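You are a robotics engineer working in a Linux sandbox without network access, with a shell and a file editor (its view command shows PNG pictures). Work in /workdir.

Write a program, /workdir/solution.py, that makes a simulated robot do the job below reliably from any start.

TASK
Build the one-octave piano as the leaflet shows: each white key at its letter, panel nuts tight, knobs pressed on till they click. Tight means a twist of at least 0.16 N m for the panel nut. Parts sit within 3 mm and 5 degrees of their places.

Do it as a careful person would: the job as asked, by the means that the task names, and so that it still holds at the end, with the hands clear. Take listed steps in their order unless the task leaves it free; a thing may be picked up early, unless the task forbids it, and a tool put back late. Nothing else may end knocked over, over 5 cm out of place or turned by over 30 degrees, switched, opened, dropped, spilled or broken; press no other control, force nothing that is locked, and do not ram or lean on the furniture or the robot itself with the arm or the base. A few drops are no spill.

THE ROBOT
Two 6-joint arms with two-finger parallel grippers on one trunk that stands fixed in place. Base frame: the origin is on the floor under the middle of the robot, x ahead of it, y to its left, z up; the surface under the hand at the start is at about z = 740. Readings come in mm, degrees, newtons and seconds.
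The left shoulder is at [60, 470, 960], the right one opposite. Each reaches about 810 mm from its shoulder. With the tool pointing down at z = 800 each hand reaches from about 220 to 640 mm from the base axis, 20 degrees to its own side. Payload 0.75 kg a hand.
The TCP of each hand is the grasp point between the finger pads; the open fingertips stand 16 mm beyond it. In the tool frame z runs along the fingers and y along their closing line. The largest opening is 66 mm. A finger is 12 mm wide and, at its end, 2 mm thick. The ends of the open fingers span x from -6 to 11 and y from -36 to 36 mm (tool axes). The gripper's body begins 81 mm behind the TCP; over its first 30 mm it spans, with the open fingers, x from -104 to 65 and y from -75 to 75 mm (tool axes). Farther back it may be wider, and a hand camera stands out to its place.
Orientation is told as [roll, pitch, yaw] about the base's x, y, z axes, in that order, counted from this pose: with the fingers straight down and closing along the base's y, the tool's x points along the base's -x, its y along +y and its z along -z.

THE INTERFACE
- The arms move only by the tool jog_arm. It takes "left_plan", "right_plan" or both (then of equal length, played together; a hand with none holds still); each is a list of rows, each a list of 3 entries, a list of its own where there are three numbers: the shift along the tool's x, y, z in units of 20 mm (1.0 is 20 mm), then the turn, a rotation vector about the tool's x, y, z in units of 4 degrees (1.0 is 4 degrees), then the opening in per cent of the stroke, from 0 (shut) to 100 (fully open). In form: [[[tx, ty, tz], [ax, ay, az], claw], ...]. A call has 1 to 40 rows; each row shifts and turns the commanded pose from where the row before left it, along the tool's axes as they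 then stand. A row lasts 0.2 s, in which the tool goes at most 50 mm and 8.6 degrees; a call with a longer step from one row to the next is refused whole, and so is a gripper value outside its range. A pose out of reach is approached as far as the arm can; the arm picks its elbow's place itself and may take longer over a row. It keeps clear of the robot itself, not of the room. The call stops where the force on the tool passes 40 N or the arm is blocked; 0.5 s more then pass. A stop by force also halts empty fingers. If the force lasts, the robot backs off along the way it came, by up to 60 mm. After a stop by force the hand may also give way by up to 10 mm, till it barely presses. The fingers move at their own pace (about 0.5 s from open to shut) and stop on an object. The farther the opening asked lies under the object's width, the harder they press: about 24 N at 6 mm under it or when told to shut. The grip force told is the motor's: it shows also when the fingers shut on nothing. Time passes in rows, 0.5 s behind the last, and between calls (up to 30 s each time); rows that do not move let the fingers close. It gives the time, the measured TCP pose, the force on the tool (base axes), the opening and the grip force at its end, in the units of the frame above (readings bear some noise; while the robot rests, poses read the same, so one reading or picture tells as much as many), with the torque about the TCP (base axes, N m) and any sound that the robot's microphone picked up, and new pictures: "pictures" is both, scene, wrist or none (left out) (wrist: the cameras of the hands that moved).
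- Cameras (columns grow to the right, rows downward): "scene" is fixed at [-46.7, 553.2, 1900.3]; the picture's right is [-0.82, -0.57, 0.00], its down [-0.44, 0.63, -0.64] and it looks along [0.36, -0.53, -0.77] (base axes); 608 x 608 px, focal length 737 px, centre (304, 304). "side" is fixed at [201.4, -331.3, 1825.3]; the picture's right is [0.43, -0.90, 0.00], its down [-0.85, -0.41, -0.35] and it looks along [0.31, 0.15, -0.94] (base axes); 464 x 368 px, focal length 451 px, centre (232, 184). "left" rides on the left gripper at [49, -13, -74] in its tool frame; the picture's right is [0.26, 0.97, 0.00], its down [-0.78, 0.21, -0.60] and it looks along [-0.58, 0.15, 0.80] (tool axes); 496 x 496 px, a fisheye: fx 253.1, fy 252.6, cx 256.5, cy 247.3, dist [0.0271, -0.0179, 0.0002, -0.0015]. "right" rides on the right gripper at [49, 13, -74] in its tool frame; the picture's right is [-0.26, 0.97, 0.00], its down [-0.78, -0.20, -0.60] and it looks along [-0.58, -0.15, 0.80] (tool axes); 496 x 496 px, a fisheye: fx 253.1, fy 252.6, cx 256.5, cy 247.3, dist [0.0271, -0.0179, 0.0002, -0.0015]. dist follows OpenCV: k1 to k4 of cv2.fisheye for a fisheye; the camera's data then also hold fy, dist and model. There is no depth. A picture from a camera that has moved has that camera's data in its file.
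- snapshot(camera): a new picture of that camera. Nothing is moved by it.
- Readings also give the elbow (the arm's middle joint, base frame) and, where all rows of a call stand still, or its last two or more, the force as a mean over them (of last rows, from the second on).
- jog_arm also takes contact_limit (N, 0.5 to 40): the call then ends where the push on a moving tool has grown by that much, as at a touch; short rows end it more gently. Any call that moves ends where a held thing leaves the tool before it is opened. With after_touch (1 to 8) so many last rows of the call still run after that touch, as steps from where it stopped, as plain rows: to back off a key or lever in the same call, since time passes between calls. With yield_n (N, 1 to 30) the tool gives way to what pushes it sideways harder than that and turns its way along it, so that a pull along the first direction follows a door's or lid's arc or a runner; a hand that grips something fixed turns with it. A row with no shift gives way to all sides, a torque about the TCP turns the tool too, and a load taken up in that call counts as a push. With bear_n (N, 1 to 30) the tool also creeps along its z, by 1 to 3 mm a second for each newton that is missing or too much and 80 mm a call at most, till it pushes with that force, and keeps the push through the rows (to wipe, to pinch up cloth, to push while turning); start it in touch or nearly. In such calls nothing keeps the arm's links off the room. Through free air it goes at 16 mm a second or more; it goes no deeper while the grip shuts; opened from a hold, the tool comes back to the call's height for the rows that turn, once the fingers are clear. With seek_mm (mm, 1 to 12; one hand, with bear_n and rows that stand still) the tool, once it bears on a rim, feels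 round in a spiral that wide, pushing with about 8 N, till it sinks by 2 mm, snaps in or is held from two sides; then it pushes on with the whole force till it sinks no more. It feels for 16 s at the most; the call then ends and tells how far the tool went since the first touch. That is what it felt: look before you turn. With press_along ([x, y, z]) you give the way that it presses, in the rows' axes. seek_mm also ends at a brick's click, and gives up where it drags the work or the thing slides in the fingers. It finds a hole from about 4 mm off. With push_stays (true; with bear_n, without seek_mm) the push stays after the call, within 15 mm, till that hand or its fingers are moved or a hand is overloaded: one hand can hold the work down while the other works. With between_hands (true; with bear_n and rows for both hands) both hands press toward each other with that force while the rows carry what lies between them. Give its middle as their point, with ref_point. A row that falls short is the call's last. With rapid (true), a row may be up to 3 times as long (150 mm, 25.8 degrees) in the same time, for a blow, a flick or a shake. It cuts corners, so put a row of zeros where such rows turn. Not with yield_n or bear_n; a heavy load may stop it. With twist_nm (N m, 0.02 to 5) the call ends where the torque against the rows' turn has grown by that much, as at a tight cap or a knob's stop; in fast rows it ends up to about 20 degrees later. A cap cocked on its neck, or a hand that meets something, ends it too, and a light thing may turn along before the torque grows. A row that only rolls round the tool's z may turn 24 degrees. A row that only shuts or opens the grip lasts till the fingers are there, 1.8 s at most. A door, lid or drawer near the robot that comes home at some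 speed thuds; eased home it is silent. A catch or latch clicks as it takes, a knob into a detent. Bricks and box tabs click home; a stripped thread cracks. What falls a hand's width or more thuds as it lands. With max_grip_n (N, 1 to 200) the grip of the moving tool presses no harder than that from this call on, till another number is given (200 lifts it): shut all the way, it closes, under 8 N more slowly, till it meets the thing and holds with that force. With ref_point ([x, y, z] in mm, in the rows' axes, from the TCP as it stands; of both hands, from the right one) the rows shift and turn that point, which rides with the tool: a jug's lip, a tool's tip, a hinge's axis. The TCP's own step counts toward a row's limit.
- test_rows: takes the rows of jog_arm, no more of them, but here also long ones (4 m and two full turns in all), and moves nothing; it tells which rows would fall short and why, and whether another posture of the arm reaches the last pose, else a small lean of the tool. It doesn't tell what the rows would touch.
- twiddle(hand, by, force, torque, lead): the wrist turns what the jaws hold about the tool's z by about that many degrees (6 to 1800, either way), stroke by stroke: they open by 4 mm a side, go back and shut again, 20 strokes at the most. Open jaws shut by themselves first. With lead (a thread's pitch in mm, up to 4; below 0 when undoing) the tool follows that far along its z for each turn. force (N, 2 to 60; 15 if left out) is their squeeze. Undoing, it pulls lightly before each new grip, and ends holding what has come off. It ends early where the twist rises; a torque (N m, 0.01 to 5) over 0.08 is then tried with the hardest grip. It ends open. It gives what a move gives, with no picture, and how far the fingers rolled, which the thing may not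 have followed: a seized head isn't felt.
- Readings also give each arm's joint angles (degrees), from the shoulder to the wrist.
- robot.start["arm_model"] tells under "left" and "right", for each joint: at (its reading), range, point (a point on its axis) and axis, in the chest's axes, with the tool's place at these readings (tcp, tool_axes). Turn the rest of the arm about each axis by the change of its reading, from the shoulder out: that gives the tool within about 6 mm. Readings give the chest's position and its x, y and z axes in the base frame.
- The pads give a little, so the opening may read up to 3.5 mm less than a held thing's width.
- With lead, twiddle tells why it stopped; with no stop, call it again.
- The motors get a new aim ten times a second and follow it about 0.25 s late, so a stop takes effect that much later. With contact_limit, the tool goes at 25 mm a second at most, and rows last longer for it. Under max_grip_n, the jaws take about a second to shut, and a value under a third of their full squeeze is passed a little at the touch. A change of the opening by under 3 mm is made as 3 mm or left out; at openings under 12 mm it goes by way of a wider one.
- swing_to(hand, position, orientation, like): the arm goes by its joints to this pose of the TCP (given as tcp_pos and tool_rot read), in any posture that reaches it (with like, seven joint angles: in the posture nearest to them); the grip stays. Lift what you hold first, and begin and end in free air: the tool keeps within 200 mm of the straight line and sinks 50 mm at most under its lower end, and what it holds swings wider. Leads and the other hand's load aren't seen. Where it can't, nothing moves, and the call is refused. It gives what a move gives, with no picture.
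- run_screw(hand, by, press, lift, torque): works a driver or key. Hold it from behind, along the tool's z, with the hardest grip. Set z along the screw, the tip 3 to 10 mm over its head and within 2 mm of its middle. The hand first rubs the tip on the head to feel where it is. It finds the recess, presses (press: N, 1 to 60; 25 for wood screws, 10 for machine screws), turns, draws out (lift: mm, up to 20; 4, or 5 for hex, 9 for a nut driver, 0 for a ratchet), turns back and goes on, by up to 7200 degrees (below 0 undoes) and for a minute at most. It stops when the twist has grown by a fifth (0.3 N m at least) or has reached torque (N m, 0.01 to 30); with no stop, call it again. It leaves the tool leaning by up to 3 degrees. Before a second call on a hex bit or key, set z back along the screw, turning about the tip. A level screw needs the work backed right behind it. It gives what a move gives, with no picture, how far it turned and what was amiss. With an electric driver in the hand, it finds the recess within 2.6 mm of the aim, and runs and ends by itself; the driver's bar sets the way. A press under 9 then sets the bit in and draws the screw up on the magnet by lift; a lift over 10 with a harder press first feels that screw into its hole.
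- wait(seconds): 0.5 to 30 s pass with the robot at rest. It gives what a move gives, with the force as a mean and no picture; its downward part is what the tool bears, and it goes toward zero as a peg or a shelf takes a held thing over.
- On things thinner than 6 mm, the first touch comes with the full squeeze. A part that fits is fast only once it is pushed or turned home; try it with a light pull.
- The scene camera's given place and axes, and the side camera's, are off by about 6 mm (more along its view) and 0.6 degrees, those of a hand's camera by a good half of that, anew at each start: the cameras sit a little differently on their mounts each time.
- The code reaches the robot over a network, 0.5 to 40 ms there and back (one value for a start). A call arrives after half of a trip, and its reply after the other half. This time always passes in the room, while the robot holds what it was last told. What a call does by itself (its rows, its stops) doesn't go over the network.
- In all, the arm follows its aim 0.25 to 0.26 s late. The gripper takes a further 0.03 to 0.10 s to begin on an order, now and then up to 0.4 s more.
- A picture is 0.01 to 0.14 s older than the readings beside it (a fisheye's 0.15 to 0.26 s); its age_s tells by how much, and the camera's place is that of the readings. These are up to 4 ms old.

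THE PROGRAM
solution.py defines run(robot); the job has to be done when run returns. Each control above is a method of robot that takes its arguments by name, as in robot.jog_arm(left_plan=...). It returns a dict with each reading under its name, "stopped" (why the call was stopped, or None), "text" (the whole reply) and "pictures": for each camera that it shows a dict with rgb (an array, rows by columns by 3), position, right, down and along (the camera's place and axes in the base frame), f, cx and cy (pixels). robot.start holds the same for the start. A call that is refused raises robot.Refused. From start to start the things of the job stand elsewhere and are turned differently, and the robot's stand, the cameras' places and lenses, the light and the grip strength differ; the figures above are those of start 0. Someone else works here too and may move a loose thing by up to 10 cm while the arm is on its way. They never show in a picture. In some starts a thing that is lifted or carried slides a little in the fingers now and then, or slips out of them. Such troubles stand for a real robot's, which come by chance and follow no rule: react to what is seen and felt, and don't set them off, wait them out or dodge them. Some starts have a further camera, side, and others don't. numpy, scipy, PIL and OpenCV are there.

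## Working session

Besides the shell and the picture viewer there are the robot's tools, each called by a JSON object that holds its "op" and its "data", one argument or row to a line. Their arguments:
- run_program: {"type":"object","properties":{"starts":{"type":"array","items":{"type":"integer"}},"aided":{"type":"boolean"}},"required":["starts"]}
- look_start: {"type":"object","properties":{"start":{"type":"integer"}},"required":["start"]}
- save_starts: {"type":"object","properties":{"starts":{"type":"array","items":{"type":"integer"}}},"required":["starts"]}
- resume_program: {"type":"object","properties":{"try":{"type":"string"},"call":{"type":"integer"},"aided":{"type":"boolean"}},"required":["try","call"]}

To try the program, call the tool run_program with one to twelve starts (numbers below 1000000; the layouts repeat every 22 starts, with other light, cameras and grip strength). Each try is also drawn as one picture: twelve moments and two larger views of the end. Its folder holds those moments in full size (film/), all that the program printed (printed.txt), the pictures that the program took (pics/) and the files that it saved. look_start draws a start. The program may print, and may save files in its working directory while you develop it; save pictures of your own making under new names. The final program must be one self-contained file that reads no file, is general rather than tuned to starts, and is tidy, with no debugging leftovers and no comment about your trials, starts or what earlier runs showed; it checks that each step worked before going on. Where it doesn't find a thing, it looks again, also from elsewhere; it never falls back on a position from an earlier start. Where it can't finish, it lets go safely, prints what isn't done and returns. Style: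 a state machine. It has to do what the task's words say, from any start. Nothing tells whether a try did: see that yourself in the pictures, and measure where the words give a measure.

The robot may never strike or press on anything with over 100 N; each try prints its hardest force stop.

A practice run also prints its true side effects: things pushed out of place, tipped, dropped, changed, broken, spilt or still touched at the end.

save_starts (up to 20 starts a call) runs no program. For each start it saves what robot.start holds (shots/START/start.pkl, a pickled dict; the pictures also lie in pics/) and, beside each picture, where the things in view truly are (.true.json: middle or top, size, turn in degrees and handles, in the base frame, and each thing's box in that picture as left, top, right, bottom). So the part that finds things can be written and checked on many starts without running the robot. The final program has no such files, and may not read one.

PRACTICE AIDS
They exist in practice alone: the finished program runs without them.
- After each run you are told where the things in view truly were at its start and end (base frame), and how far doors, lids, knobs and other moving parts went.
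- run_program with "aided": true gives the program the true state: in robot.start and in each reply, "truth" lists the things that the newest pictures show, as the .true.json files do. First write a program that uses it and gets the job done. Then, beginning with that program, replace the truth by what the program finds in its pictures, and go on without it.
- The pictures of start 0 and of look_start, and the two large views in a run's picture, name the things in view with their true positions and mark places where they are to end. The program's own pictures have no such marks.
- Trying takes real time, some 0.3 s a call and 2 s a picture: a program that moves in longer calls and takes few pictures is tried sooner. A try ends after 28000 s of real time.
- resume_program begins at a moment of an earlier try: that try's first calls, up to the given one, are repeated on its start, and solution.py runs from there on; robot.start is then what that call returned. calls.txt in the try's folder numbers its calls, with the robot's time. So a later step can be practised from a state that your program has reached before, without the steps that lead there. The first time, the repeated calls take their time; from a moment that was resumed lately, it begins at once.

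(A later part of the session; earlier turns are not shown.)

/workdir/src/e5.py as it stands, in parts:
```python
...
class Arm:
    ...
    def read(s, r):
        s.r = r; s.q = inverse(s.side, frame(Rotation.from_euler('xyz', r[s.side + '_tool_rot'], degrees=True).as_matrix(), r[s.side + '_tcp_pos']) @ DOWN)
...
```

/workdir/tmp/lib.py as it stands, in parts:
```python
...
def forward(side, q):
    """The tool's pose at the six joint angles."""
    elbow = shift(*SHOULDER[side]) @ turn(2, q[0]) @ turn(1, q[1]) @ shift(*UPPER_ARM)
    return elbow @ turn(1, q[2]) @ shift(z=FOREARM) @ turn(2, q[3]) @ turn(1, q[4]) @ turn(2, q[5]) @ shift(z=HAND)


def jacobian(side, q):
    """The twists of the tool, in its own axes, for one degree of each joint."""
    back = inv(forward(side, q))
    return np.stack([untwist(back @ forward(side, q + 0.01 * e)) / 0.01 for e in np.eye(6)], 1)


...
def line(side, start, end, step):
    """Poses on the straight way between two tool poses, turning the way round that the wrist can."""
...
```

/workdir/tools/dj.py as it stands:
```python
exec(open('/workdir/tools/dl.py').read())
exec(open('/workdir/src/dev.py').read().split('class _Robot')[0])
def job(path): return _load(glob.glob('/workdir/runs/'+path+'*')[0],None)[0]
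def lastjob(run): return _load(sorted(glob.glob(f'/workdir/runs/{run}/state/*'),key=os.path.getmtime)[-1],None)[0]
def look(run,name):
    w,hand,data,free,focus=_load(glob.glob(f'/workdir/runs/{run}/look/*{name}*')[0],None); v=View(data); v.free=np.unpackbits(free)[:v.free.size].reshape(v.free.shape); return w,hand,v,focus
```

View /workdir/tmp/a.png

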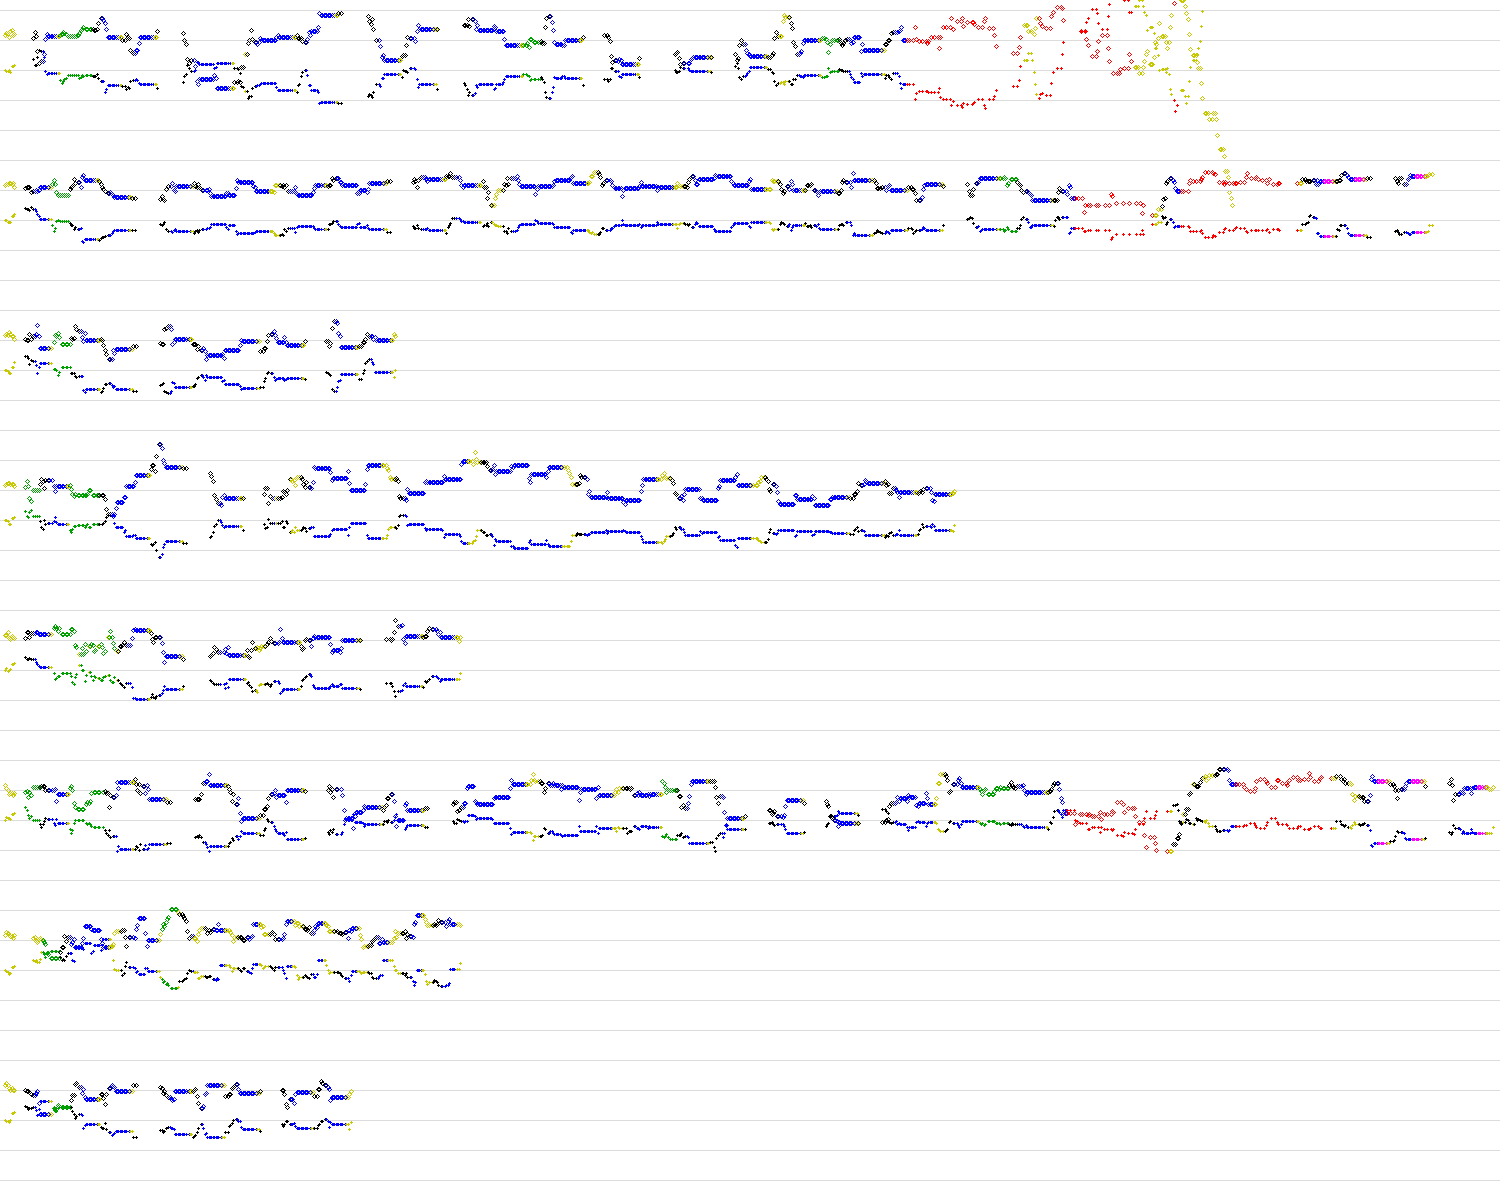

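```bash
cd /workdir; cat > tmp/t.py <<'EOF'
exec(open('/workdir/tools/dj.py').read())
im=np.full((8*150,1500,3),255,np.uint8)
for s in range(8):
    M=[m for m in pickle.load(open(f'/workdir/runs/025_start{s}/moves.pkl','rb')) if m[2]=='right' and m[9]!='SCREW']
    sw=[int(l.split()[0].rstrip(':.')) for l in open(f'/workdir/runs/025_start{s}/calls.txt') if 'swing_to' in l and 'right' in l]
    D=np.array([m[4][-1]-m[5] for m in M]); T=np.array([np.degrees(forward('right',m[5])[:3,:3]@jacobian('right',m[5])[:3]).T@m[10] for m in M]); n=np.array([m[0] for m in M])
    ok=np.abs(np.diff(D,axis=0)).max(1)<4
    print(s,[round(float(-np.sum(np.diff(T[:,j])[ok]*np.diff(D[:,j])[ok])/np.sum(np.diff(D[:,j])[ok]**2))) for j in range(5)])
    R=D+T/3750
    y0=s*150+40
    for v in (.5,0,-.5,-1,-1.5): cv2.line(im,(0,int(y0-v*60)),(1500,int(y0-v*60)),(220,220,220),1)
    for k in sw: cv2.line(im,(int(k*1.35),y0-30),(int(k*1.35),y0+100),(180,255,180),1)
    for k,r in zip(n,R):
        for j,c in enumerate(((0,0,0),(255,0,0),(0,0,255))): cv2.circle(im,(int(k*1.35),int(y0-r[j]*60)),1,c,-1)
cv2.imwrite('/workdir/tmp/a.png',im)
EOF
head -5 runs/025_start3/calls.txt | cut -c1-200; python tmp/t.py
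```

```text
1 0.8 s swing_to
2 1.5 s swing_to
3 6.5 s jog_arm
4 9.4 s jog_arm
5 11.6 s jog_arm
0 [941, 610, 1314, 144, -177]
1 [251, 1115, 2936, 14, -257]
2 [769, 674, 2240, -18, -550]
3 [784, 893, 2816, 10, -222]
4 [1060, 678, 2112, 58, -369]
5 [956, 802, 2539, 86, -195]
6 [927, 1239, 2072, 73, -234]
7 [878, 458, 2666, 128, -474]
```

View /workdir/tmp/a.png

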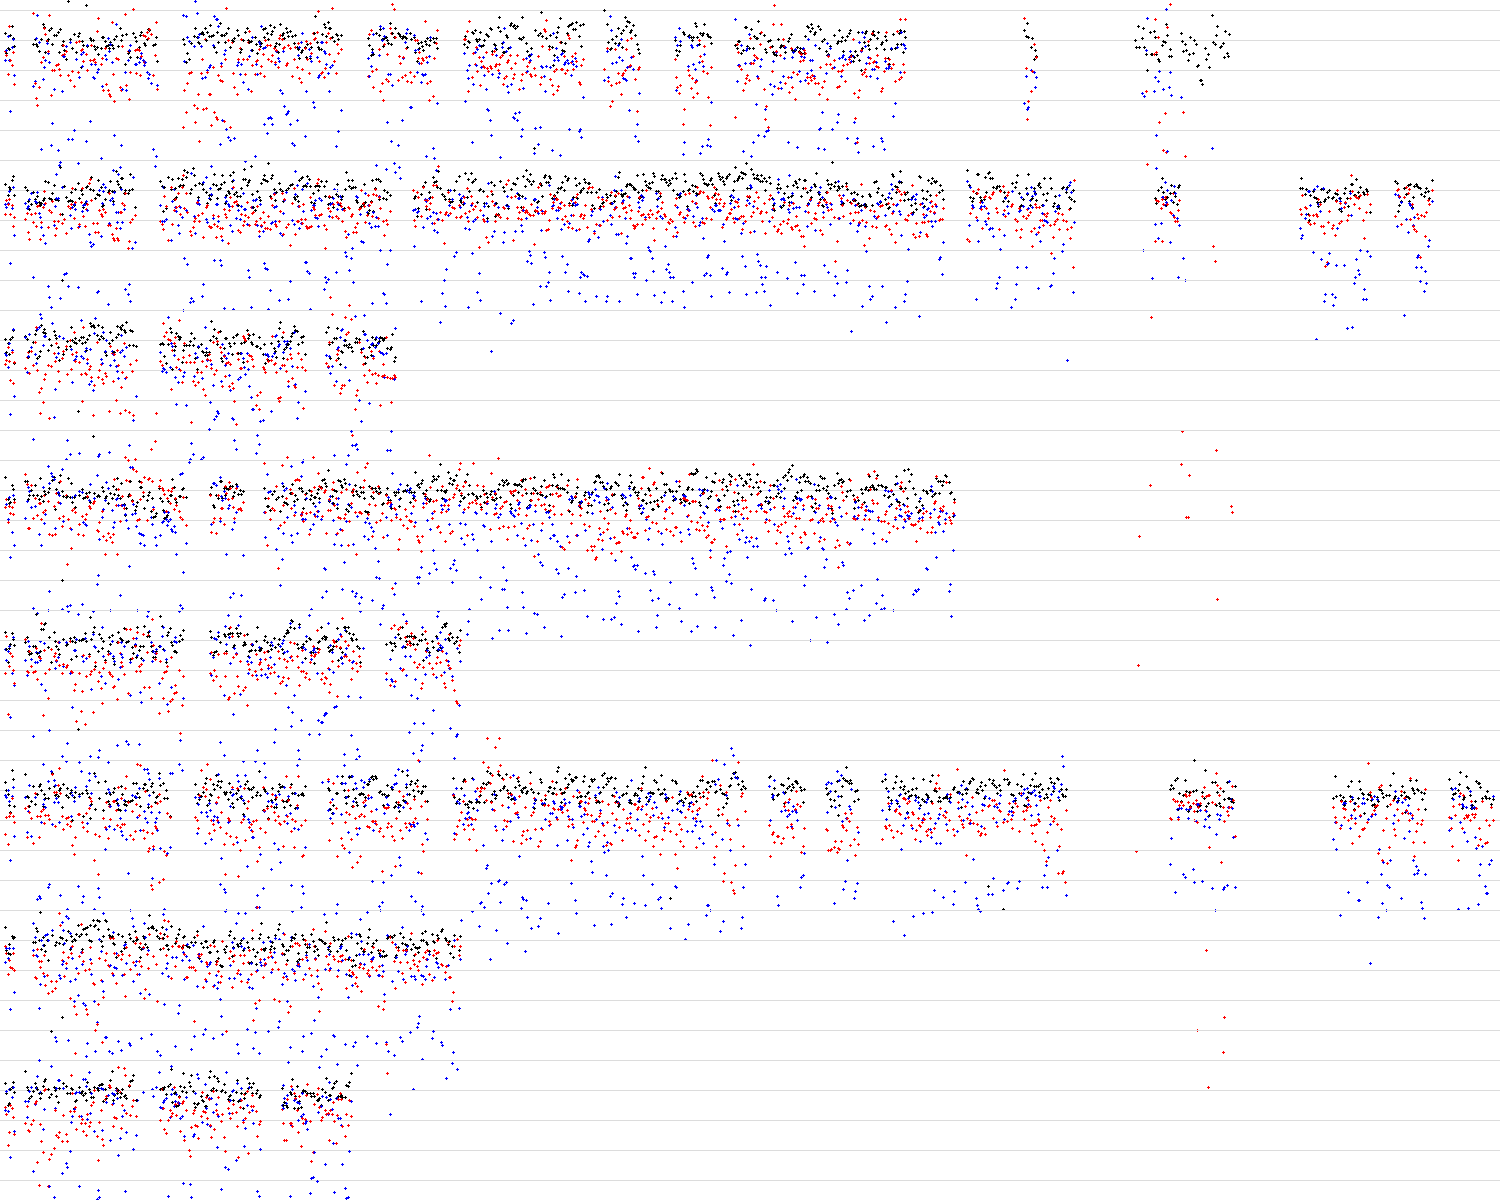

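```bash
cd /workdir; cat > tmp/t.py <<'EOF'
exec(open('/workdir/tools/dj.py').read())
im=np.full((4*300,1500,3),255,np.uint8)
for i,s in enumerate((0,3,5,1)):
    M=[m for m in pickle.load(open(f'/workdir/runs/025_start{s}/moves.pkl','rb')) if m[2]=='right' and m[6] is not None and m[0]<370 and abs(m[10][2])<3.5]
    sw=[int(l.split()[0]) for l in open(f'/workdir/runs/025_start{s}/calls.txt') if 'swing_to' in l]
    y0=i*300+70
    for v in (.5,0,-.5,-1,-1.5,-2): cv2.line(im,(0,int(y0-v*100)),(1500,int(y0-v*100)),(220,220,220),1)
    for k in sw: cv2.line(im,(int(k*4),y0-50),(int(k*4),y0+200),(120,255,120),1)
    for m in M:
        d=m[4][-1]-m[5]; mv=m[5]-m[3]; way=np.sign((m[4][-1]-m[6]-m[7]))
        if abs(mv[2])>.15 and len(m[4])<4: cv2.circle(im,(m[0]*4,int(y0-d[2]*100)),3,(0,0,255) if mv[2]>0 else (255,0,0),-1)
        if abs(mv[1])>.15 and len(m[4])<4 and mv[1]>0: cv2.circle(im,(m[0]*4,int(y0-d[1]*100)),2,(0,0,0),-1)
cv2.imwrite('/workdir/tmp/a.png',im)
EOF
python tmp/t.py
```

```text
(no output)
```

View /workdir/tmp/a.png

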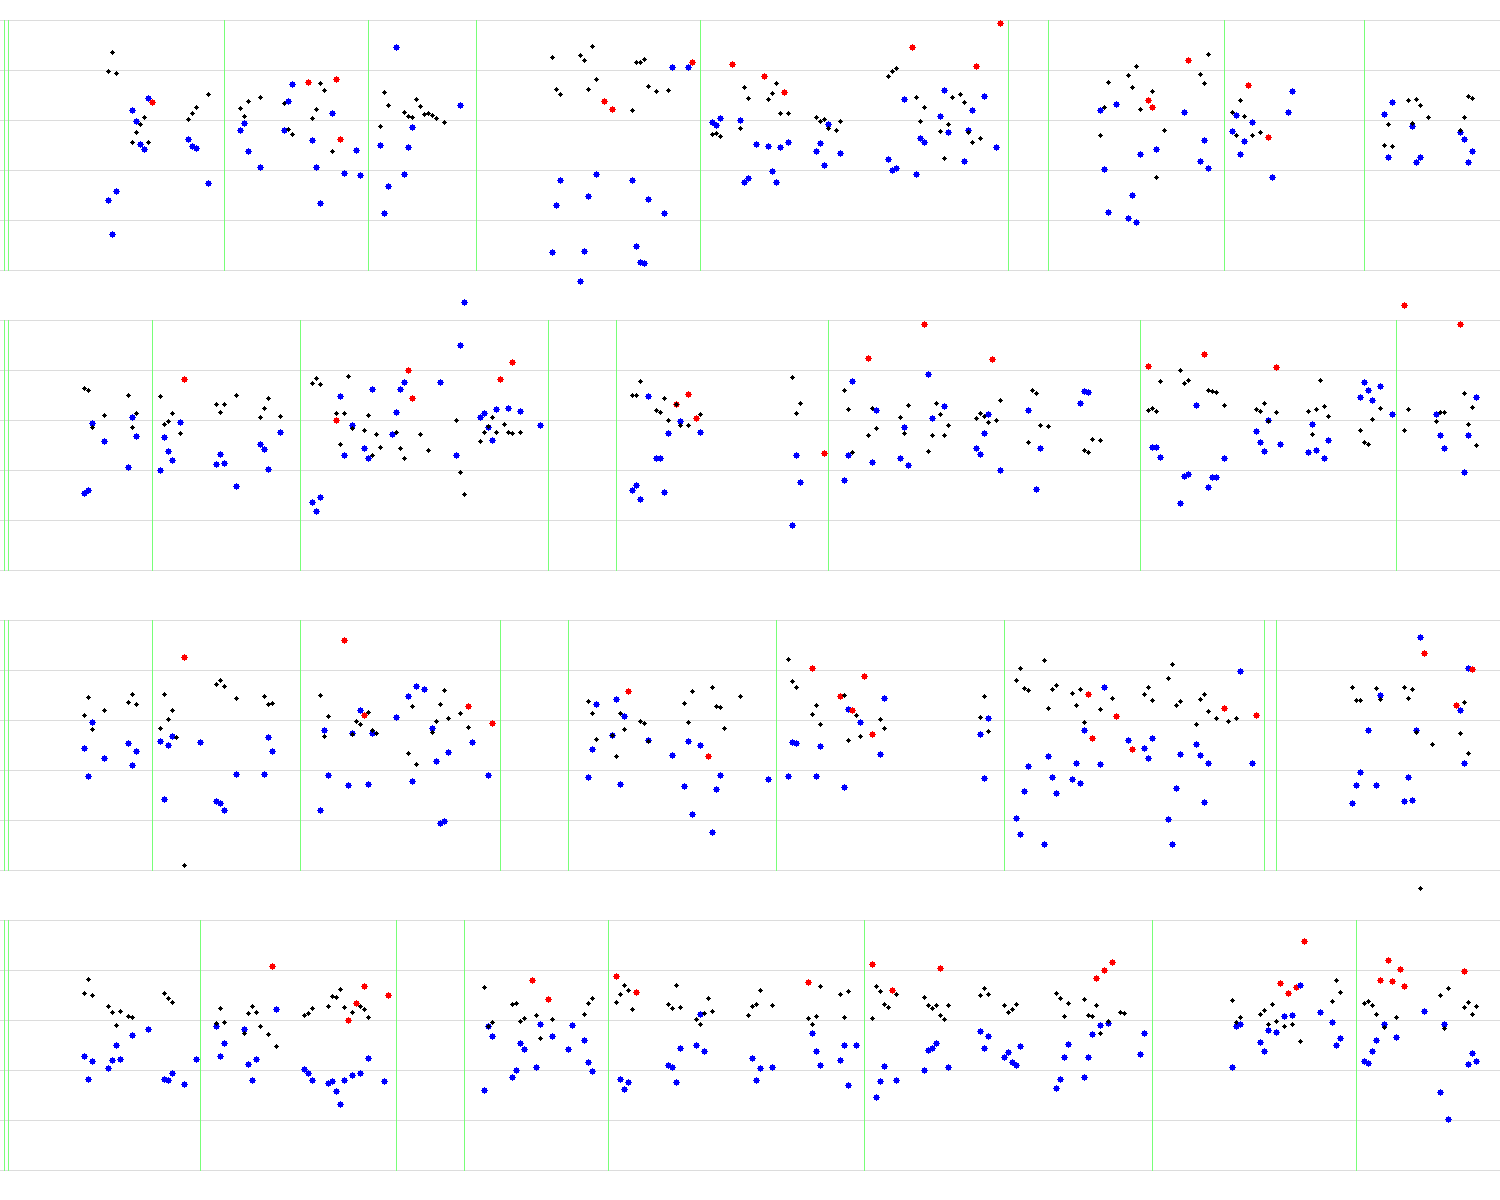

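```bash
cd /workdir; ls; wc -l lib/*.py src/dev.py; cat tools/build.sh; cat lib/00_head.py lib/10_shapes.py lib/15_kit.py
```

```text
lib
old
pics
runs
shots
solution.py
src
start0
tmp
tools
    90 lib/00_head.py
   131 lib/10_shapes.py
   130 lib/15_kit.py
   305 lib/20_vision.py
    34 lib/30_arm_model.py
   376 lib/40_world.py
   167 lib/50_arm.py
   297 lib/60_plan.py
   391 lib/70_job.py
    93 src/dev.py
  2014 total
#!/bin/bash
# build.sh [STOP expr] [resume state file]
cd /workdir
{ cat lib/*.py; cat src/dev.py; echo "STOP = lambda job: ${1:-False}"; echo "RESUME = '${2:+/workdir/$2}'"; [ -n "$3" ] && cat $3; } > solution.py
python -c "import ast;ast.parse(open('solution.py').read())"
"""Build the one-octave piano with two soft arms, steered by the hand cameras.

The program knows the shapes of the kit.  It finds them in the pictures of the hands, keeps
their poses and the errors of the arms in one Kalman filter, and closes every grasp and every
fit by looking again.  Lengths are mm and angles degrees; poses are 4 x 4 matrices.
"""
import enum
import functools
import itertools
import math
import re
from collections import Counter, namedtuple

import cv2
import numpy as np
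from numpy.lib.stride_tricks import sliding_window_view
from scipy.linalg import block_diag
from scipy.ndimage import gaussian_filter1d, uniform_filter1d
from scipy.optimize import least_squares, linear_sum_assignment
from scipy.spatial.transform import Rotation

TABLE_Z = 740.0


# ---------------------------------------------------------------- poses

def frame(R=None, p=(0, 0, 0)):
    T = np.eye(4)
    if R is not None:
        T[:3, :3] = R
    T[:3, 3] = p
    return T


def shift(x=0.0, y=0.0, z=0.0):
    return frame(None, (x, y, z))


def turn(axis, angle):
    c, s = math.cos(math.radians(angle)), math.sin(math.radians(angle))
    i, j = (axis + 1) % 3, (axis + 2) % 3
    T = np.eye(4)
    T[i, i], T[i, j], T[j, i], T[j, j] = c, -s, s, c
    return T


def inv(T):
    return frame(T[:3, :3].T, -T[:3, :3].T @ T[:3, 3])


def apply(T, X):
    return np.asarray(X) @ T[:3, :3].T + T[:3, 3]


def twist(v):
    """The pose of a shift and a rotation vector."""
    return frame(cv2.Rodrigues(np.radians(np.array(v[3:], float)))[0], v[:3])


def untwist(T):
    return np.concatenate([T[:3, 3], Rotation.from_matrix(T[:3, :3]).as_rotvec(degrees=True)])


def adjoint(T):
    """Turns a small twist of the frame T into the same motion of the frame that T is given in."""
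    R, A = T[:3, :3], np.zeros((6, 6))
    A[:3, :3] = A[3:, 3:] = R
    A[:3, 3:] = np.radians(np.cross(T[:3, 3], R.T).T)
    return A


def on_table(x, y, yaw, z=0.0):
    return shift(x, y, TABLE_Z + z) @ turn(2, yaw)


def yaw_of(T):
    return math.degrees(math.atan2(T[1, 0], T[0, 0]))


def tilt_of(T):
    return math.degrees(math.acos(np.clip(T[2, 2], -1, 1)))


def norm(v, axis=-1):
    return np.linalg.norm(v, axis=axis)


DOWN = turn(1, 180)


# ---------------------------------------------------------------- shapes

PAINT = dict(table=(120, 124, 124), ivory=(205, 202, 188), ink=(45, 45, 48), black=(34, 34, 36), lead=(85, 90, 102),
             wood=(150, 102, 58), navy=(52, 62, 88), felt=(110, 38, 38), pot=(30, 85, 55), steel=(150, 155, 165),
             shaft=(95, 95, 105), white=(195, 195, 190), pcb=(45, 120, 68), rubber=(140, 140, 140), hole=(22, 24, 28),
             socket=(60, 58, 48), brass=(150, 118, 35), red=(170, 45, 42), yellow=(190, 155, 35), green=(40, 135, 72))
FACE_SHADE = (0.58, 0.58, 0.58, 0.58, 0.3, 1.0)
SHADOW_TRUST = 0.25


class Shape:
    """A solid of boxes and upright posts, with painted strokes on its top faces."""

    def __init__(self, boxes=(), posts=(), strokes=(), pitch=2.5):
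        self.recipe = boxes, posts, strokes
        self.boxes = np.array([b[:6] for b in boxes], np.float32).reshape(-1, 3, 2)
        self.posts = np.array([p[:5] for p in posts], np.float32).reshape(-1, 5)
        self.strokes = [(np.array(s[0], np.float32), s[1], s[2]) for s in strokes]
        self.faces = np.array([np.multiply(PAINT[s[-1]], k) for s in (*boxes, *posts, *strokes) for k in FACE_SHADE])
        corners = [self.boxes[:, :, 0], self.boxes[:, :, 1]]
        for sign, z in ((-1, 3), (1, 4)):
            corners.append(np.c_[self.posts[:, :2] + sign * self.posts[:, 2:3], self.posts[:, z]])
        self.lo, self.hi = np.vstack(corners).min(0), np.vstack(corners).max(0)
        self.middle, self.radius = (self.lo + self.hi) / 2, float(norm(self.hi - self.lo)) / 2
        self.round, self.edges = not boxes, self.sample_edges(pitch)

    def sample_edges(self, pitch):
        """Rows of point, tangent, the normals of the two faces, post radius (outlines only) and trust."""
        out, axes = [], np.eye(3)

        def add(P, t, n1, n2, radius=0, trust=1):
            out.append(np.hstack([P] + [np.broadcast_to(v, (len(P), len(np.atleast_1d(v).T))) for v in (t, n1, n2, radius, trust)]))

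        def spread(length):
            n = max(1, int(round(length / pitch)))
            return ((np.arange(n) + 0.5) / n)[:, None]

        for box in self.boxes:
            flat = box[2, 1] - box[2, 0] < 0.2
            for a, b, c in ((0, 1, 2), (1, 0, 2), (2, 0, 1)):
                for sb, sc in ((0, 0), (0, 1), (1, 0), (1, 1)):
                    if not (flat and (a == 2 or sc == 0)):
                        start = axes[a] * box[a, 0] + axes[b] * box[b, sb] + axes[c] * box[c, sc]
                        span = box[a, 1] - box[a, 0]
                        add(start + spread(span) * span * axes[a], axes[a], axes[b] * (2 * sb - 1), axes[c] * (2 * sc - 1),
                            trust=SHADOW_TRUST if c == 2 and sc == 0 else 1)
        for x, y, r, z0, z1 in self.posts:
            a = 2 * np.pi * spread(max(8 * pitch, 4 * np.pi * r))
            out_dir, round_dir = np.c_[np.cos(a), np.sin(a), 0 * a], np.c_[-np.sin(a), np.cos(a), 0 * a]
            add([x, y, z1] + r * out_dir, round_dir, out_dir, axes[2])
            if z1 - z0 > 0.2:
                add([x, y, z0] + r * out_dir, round_dir, out_dir, out_dir, trust=SHADOW_TRUST)
                for side in (-r, r):
                    add([x, y, z0] + spread(2 * (z1 - z0)) * (z1 - z0) * axes[2], axes[2], 0 * axes[2], 0 * axes[2], side)
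        for lines, _, z in self.strokes:
            for x0, y0, x1, y1 in lines:
                d = np.array([x1 - x0, y1 - y0, 0])
                add([x0, y0, z] + spread(1.5 * np.linalg.norm(d)) * d, d / np.linalg.norm(d), axes[2], axes[2])
        return np.vstack(out)

    def outline(self, eye):
        """Edge points, tangents and trust of the edges that may show from this eye point."""
        E = self.edges
        P, view = E[:, :3].copy(), eye - E[:, :3]
        rim = E[:, 12] != 0
        level = np.maximum(np.hypot(view[rim, 0], view[rim, 1]), 1e-6)[:, None]
        lean = np.clip(np.abs(E[rim, 12:13]) / level, 0, 1)
        toward = view[rim, :2] / level
        P[rim, :2] += E[rim, 12:13] * np.sqrt(1 - lean ** 2) * toward[:, ::-1] * (-1, 1) + np.abs(E[rim, 12:13]) * lean * toward
        keep = np.flatnonzero(rim | ((view * E[:, 6:9]).sum(1) > 0) | ((view * E[:, 9:12]).sum(1) > 0))
        return P[keep], E[keep, 3:6], E[keep, 13]

    def cast(self, eye, rays):
        """Distance to the first hit of each ray and the face that it hits (6 numbers a solid, top last)."""
        n, eye = len(rays), eye.astype(np.float32)
        far, face = np.full(n, np.inf, np.float32), np.zeros(n, int)
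        D = np.where(np.abs(rays) < 1e-7, 1e-7, rays).astype(np.float32).T.copy()
        step = 1 / D

        def slab(lo, hi, step):
            a, b = (lo - eye)[:, None] * step, (hi - eye)[:, None] * step
            near = np.minimum(a, b)
            enter = near.max(0)
            return near, enter, (enter < np.maximum(a, b).min(0)) & (enter > 0)

        a, b = (self.lo - eye)[:, None] * step, (self.hi - eye)[:, None] * step
        sel = np.flatnonzero(np.maximum(np.minimum(a, b).max(0), 0) < np.maximum(a, b).min(0))
        if not len(sel):
            return far, face
        D, step = D[:, sel], step[:, sel]
        t, f = far[sel], face[sel]
        for i, box in enumerate(self.boxes):
            near, enter, hit = slab(box[:, 0], box[:, 1], step)
            k = np.flatnonzero(hit & (enter < t))
            axis = near[:, k].argmax(0)
            t[k], f[k] = enter[k], 6 * i + 2 * axis + (D[axis, k] < 0)
        level = D[0] ** 2 + D[1] ** 2
        for i, (x, y, r, z0, z1) in enumerate(self.posts, len(self.boxes)):
            ex, ey = x - eye[0], y - eye[1]
            room = r * r * level - (ex * D[1] - ey * D[0]) ** 2
            k = np.flatnonzero(room > 0)
            mid, half = (ex * D[0, k] + ey * D[1, k]) / level[k], np.sqrt(room[k]) / level[k]
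            a, b = (z0 - eye[2]) * step[2, k], (z1 - eye[2]) * step[2, k]
            cap = np.minimum(a, b)
            enter = np.maximum(mid - half, cap)
            hit = (enter < np.minimum(mid + half, np.maximum(a, b))) & (enter > 0) & (enter < t[k])
            t[k[hit]], f[k[hit]] = enter[hit], 6 * i + 5 * (cap >= mid - half)[hit]
        if self.strokes:
            X = eye[:, None] + D * np.minimum(t, 1e4)
            for i, (lines, width, z) in enumerate(self.strokes, len(self.boxes) + len(self.posts)):
                lo, hi = lines.reshape(-1, 2).min(0) - width, lines.reshape(-1, 2).max(0) + width
                k = np.flatnonzero((np.abs(X[2] - z) < 0.05) & (X[0] > lo[0]) & (X[0] < hi[0]) & (X[1] > lo[1]) & (X[1] < hi[1]))
                f[k[stroke_distance(X[:2, k].T, lines) < width / 2]] = 6 * i + 5
        far[sel], face[sel] = t, f
        return far, face

    def distance(self, X):
        """How far each point lies from the solid; below 0 inside."""
        X = X[:, None]
        box = np.maximum(self.boxes[:, :, 0] - X, X - self.boxes[:, :, 1])
        x, y, r, z0, z1 = self.posts.T
        post = np.stack([np.hypot(X[..., 0] - x, X[..., 1] - y) - r, np.maximum(z0 - X[..., 2], X[..., 2] - z1)], -1)
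        return np.hstack([norm(np.maximum(d, 0)) + np.minimum(d.max(2), 0) for d in (box, post)]).min(1)


def stroke_distance(X, lines):
    d, rel = lines[:, 2:] - lines[:, :2], X[:, None] - lines[:, :2]
    u = np.clip((rel * d).sum(2) / (d * d).sum(1), 0, 1)
    return np.linalg.norm(rel - u[..., None] * d, axis=2).min(1, initial=1e9)


# ---------------------------------------------------------------- the kit
# Every part has its origin in the middle of its underside, x toward the high notes and y toward the rear.

def arc(x, y, a, b, start, stop, n):
    return [(x + a * math.cos(t), y + b * math.sin(t)) for t in np.radians(np.linspace(start, stop, n + 1))]


def segments(paths, x=0.0, y=0.0, scale=1.0):
    return [(x + scale * a[0], y + scale * a[1], x + scale * b[0], y + scale * b[1])
            for path in paths for a, b in zip(path, path[1:])]


GLYPHS = dict(C=[arc(0.2, 0, 5.1, 5.7, 35, 325, 10)],
              D=[[(-4.6, 5.7), (-4.6, -5.7), *arc(-0.5, 0, 5.6, 5.7, -90, 90, 6), (-4.6, 5.7)]],
              E=[[(5.2, 5.7), (-4.4, 5.7), (-4.4, -5.7), (5.2, -5.7)], [(-4.4, 0), (3.9, 0)]],
              F=[[(5, 5.7), (-3.4, 5.7), (-3.4, -5.7)], [(-3.4, -0.7), (4.8, -0.7)]],
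              G=[[*arc(0.1, 0, 5.3, 5.7, 38, 315, 10), (5, -3.6), (5, -0.6), (0.8, -0.6)]],
              A=[[(-5.1, -5.8), (-0.7, 5.7), (0.7, 5.7), (5.1, -5.8)], [(-3.5, -2.3), (3.5, -2.3)]],
              B=[[(-4.7, 5.7), (-4.7, -5.7), *arc(1.7, -2.7, 3.3, 3, -90, 90, 4), (-4.7, 0.3)],
                 [*arc(1.4, 3, 3, 2.7, -90, 90, 4), (-4.7, 5.7)]])
LETTERS = 'CDEFGABC'
LETTER_X = 23.6 * (np.arange(8) - 3.5)
PIN_X = np.r_[-94.4 + 14.16 * (np.arange(5) + 0.5), -23.6 + 94.4 / 7 * (np.arange(7) + 0.5), 77.88]
WHITE_PINS, BLACK_PINS = (0, 2, 4, 5, 7, 9, 11, 12), (1, 3, 6, 8, 10)
SHAFT_X = dict(red=-50.1, yellow=0.0, green=50.1)
FLOOR_Z, RAIL_Z, DECK_Z, POST_Z = 12.0, 21.5, 47.0, 66.0
KEY_HEIGHT, PANEL_HEIGHT = 12.5, 8.0
SHAFT_Y, STUD_X, STUD_Y, KEY_Z = 67.9, 107.0, 52.0, 20.35
KEY_PINS = ((45.3, 34.0), (-5.7, 28.5))


def case_shape():
    boxes = [(-118, 118, -82, 82, 3, FLOOR_Z, 'navy'), (-97, 97, -82, -77.8, FLOOR_Z, 18.1, 'navy'),
             (-97, 97, 76, 82, FLOOR_Z, DECK_Z, 'navy'), (-97, 97, 37.8, 52.9, FLOOR_Z, RAIL_Z, 'felt')]
    posts = []
    for side, x in ((-1, (-118, -97)), (1, (97, 118))):
        boxes += [(*x, -82, 21.8, FLOOR_Z, 27.9, 'wood'), (*x, 21.8, 82, FLOOR_Z, DECK_Z, 'wood')]
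        posts += [(side * STUD_X, STUD_Y, 2.5, DECK_Z, POST_Z, 'steel'), (side * 70, -44.3, 2.4, FLOOR_Z, 18.2, 'white')]
    for x in SHAFT_X.values():
        boxes.append((x - 6.4, x + 6.4, SHAFT_Y - 6.4, SHAFT_Y + 6.4, FLOOR_Z, 41, 'pot'))
        posts.append((x, SHAFT_Y, 2.95, 41, POST_Z, 'shaft'))
    letters = [(segments(GLYPHS[c], x, -62.2, 0.975), 2.8, FLOOR_Z, 'white') for c, x in zip(LETTERS, LETTER_X)]
    return Shape(boxes, posts, letters)


def white_shape(i):
    x, h = PIN_X[WHITE_PINS[i]] - LETTER_X[i], KEY_HEIGHT
    half = 6.5 if i < 3 else 6.3
    body = [(-11.3, 11.3, -64, -24.9, 0, h, 'ivory'), (x - half, x + half, -24.9, 64, 0, h, 'ivory')]
    if i == 7:
        body = [(-11.3, 11.3, -64, 64, 0, h, 'ivory')]
    return Shape(body + [(x - 5.3, x + 5.3, 38.8, 51.8, h, 24.6, 'lead'), (x - 2.5, x + 2.5, 54.3, 59.3, h, h + 0.02, 'socket')],
                 [], [(segments(GLYPHS[LETTERS[i]], 0, -51, 0.93), 1.7, h, 'ink')])


def black_shape():
    return Shape([(-5.85, 5.85, -44, 44, 0, KEY_HEIGHT, 'black'), (-4.75, 4.75, -43.4, 7, KEY_HEIGHT, 23, 'black'),
                  (-5.3, 5.3, 18.4, 31.4, KEY_HEIGHT, 24.6, 'lead')])


def board_shape():
    return Shape([(-94, 94, -19.5, 19.5, 0, 1.5, 'pcb'), (-92.5, 92.5, 2.7, 15.1, 1.5, 9.5, 'rubber')],
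                 [(x, -11.4, 2.85, 1.5, 1.52, 'table') for x in (-70, 70)])


def panel_shape():
    h = PANEL_HEIGHT
    holes = [(x, -1, 3.5, h, h + 0.02, 'hole') for x in (-STUD_X, STUD_X)]
    holes += [(x, 15, 3.75, h, h + 0.02, 'hole') for x in SHAFT_X.values()]
    rings = [(segments([arc(x, 15, 11.25, 11.25, 0, 360, 20)]), 2.5, h, paint) for paint, x in SHAFT_X.items()]
    return Shape([(-118, 118, -29, 29, 0, h, 'navy')], holes, rings)


def nut_shape():
    return Shape([], [(0, 0, 11.4, 2.9, 13.35, 'brass'), (0, 0, 3.3, 13.35, 13.37, 'socket'), (0, 0, 6, 0, 2.9, 'brass')], pitch=2)


def knob_shape(paint):
    return Shape([], [(0, 0, 9.35, 0, 14.6, paint), (0, 0, 8.1, 14.6, 16.6, paint)], pitch=2)


class Part:
    """A piece of the kit, its seat in the case, and its sockets: each with how high above the seat it meets its pin."""

    def __init__(self, name, kind, shape, seat=None, sockets=()):
        self.name, self.kind, self.shape, self.seat = name, kind, shape, seat
        self.sockets, self.meets = np.reshape(sockets, (-1, 3)) * (1, 1, 0), np.reshape(sockets, (-1, 3))[:, 2]


def key(name, kind, shape, x, y, pin_x):
    return Part(name, kind, shape, shift(x, y, KEY_Z), [(pin_x - x, pin_y - y, top - KEY_Z) for pin_y, top in KEY_PINS])


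def cap(name, kind, shape, x, y):
    return Part(name, kind, shape, shift(x, y, DECK_Z + PANEL_HEIGHT), [(0, 0, POST_Z - DECK_Z - PANEL_HEIGHT)])


WHITE_NAMES = ('key C', 'key D', 'key E', 'key F', 'key G', 'key A', 'key B', 'wide key C')
CASE = Part('case', 'case', case_shape())
BOARD = Part('contact board', 'board', board_shape(), shift(0, -32.9, 10.8), [(x, -11.4, 7.4) for x in (-70, 70)])
WHITES = [key(name, 'white', white_shape(i), LETTER_X[i], -11.5, PIN_X[WHITE_PINS[i]]) for i, name in enumerate(WHITE_NAMES)]
BLACKS = [key(f'black key {n}', 'black', black_shape(), PIN_X[i], 8.5, PIN_X[i]) for n, i in enumerate(BLACK_PINS, 1)]
PANEL = Part('top panel', 'panel', panel_shape(), shift(0, 53, DECK_Z), [(x, -1, POST_Z - DECK_Z) for x in (-STUD_X, STUD_X)])
NUTS = [cap(f'{name} nut', 'nut', nut_shape(), x, STUD_Y) for name, x in (('left', -STUD_X), ('right', STUD_X))]
KNOBS = [cap(f'{paint} knob', paint, knob_shape(paint), x, SHAFT_Y) for paint, x in SHAFT_X.items()]
LEAFLET = [BOARD, *WHITES, *BLACKS, PANEL, *NUTS, *KNOBS]
BATTEN_HEIGHT = 14.0
BATTENS = Shape([(x - 6, x + 6, -25, 25, -BATTEN_HEIGHT, 0, 'wood') for x in (-75, 75)] + [(-69, 69, -8, 8, -BATTEN_HEIGHT, -9, 'wood')])
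PINS = Shape([], [(x, y, 1.7, FLOOR_Z, top, 'steel') for x in PIN_X for y, top in KEY_PINS])
WALL = Shape([(-500, 500, -200, 0, 0, 500, 'white')], pitch=500)
LEAFLET_STAND = Shape([(0.45 * z, 250, -270, 270, z, z + 40, 'white') for z in range(40, 280, 40)], pitch=500)


@functools.cache
def assembled(parts):
    """The case with these parts in their seats, as one shape."""
    boxes, posts, strokes = (list(solids) for solids in CASE.shape.recipe)
    for part in parts:
        x, y, z = part.seat[:3, 3]
        boxes += [(*np.add(b[:6], (x, x, y, y, z, z)), b[6]) for b in part.shape.recipe[0]]
        posts += [(*np.add(p[:5], (x, y, 0, z, z)), p[5]) for p in part.shape.recipe[1]]
        strokes += [(np.add(s[0], (x, y, x, y)), s[1], s[2] + z, s[3]) for s in part.shape.recipe[2]]
    return Shape(boxes, posts, strokes)


def tail_x(part):
    """How far the tail of a white key lies beside its middle."""
    return part.shape.boxes[-1, 0].mean() if part.kind == 'white' else 0.0
```

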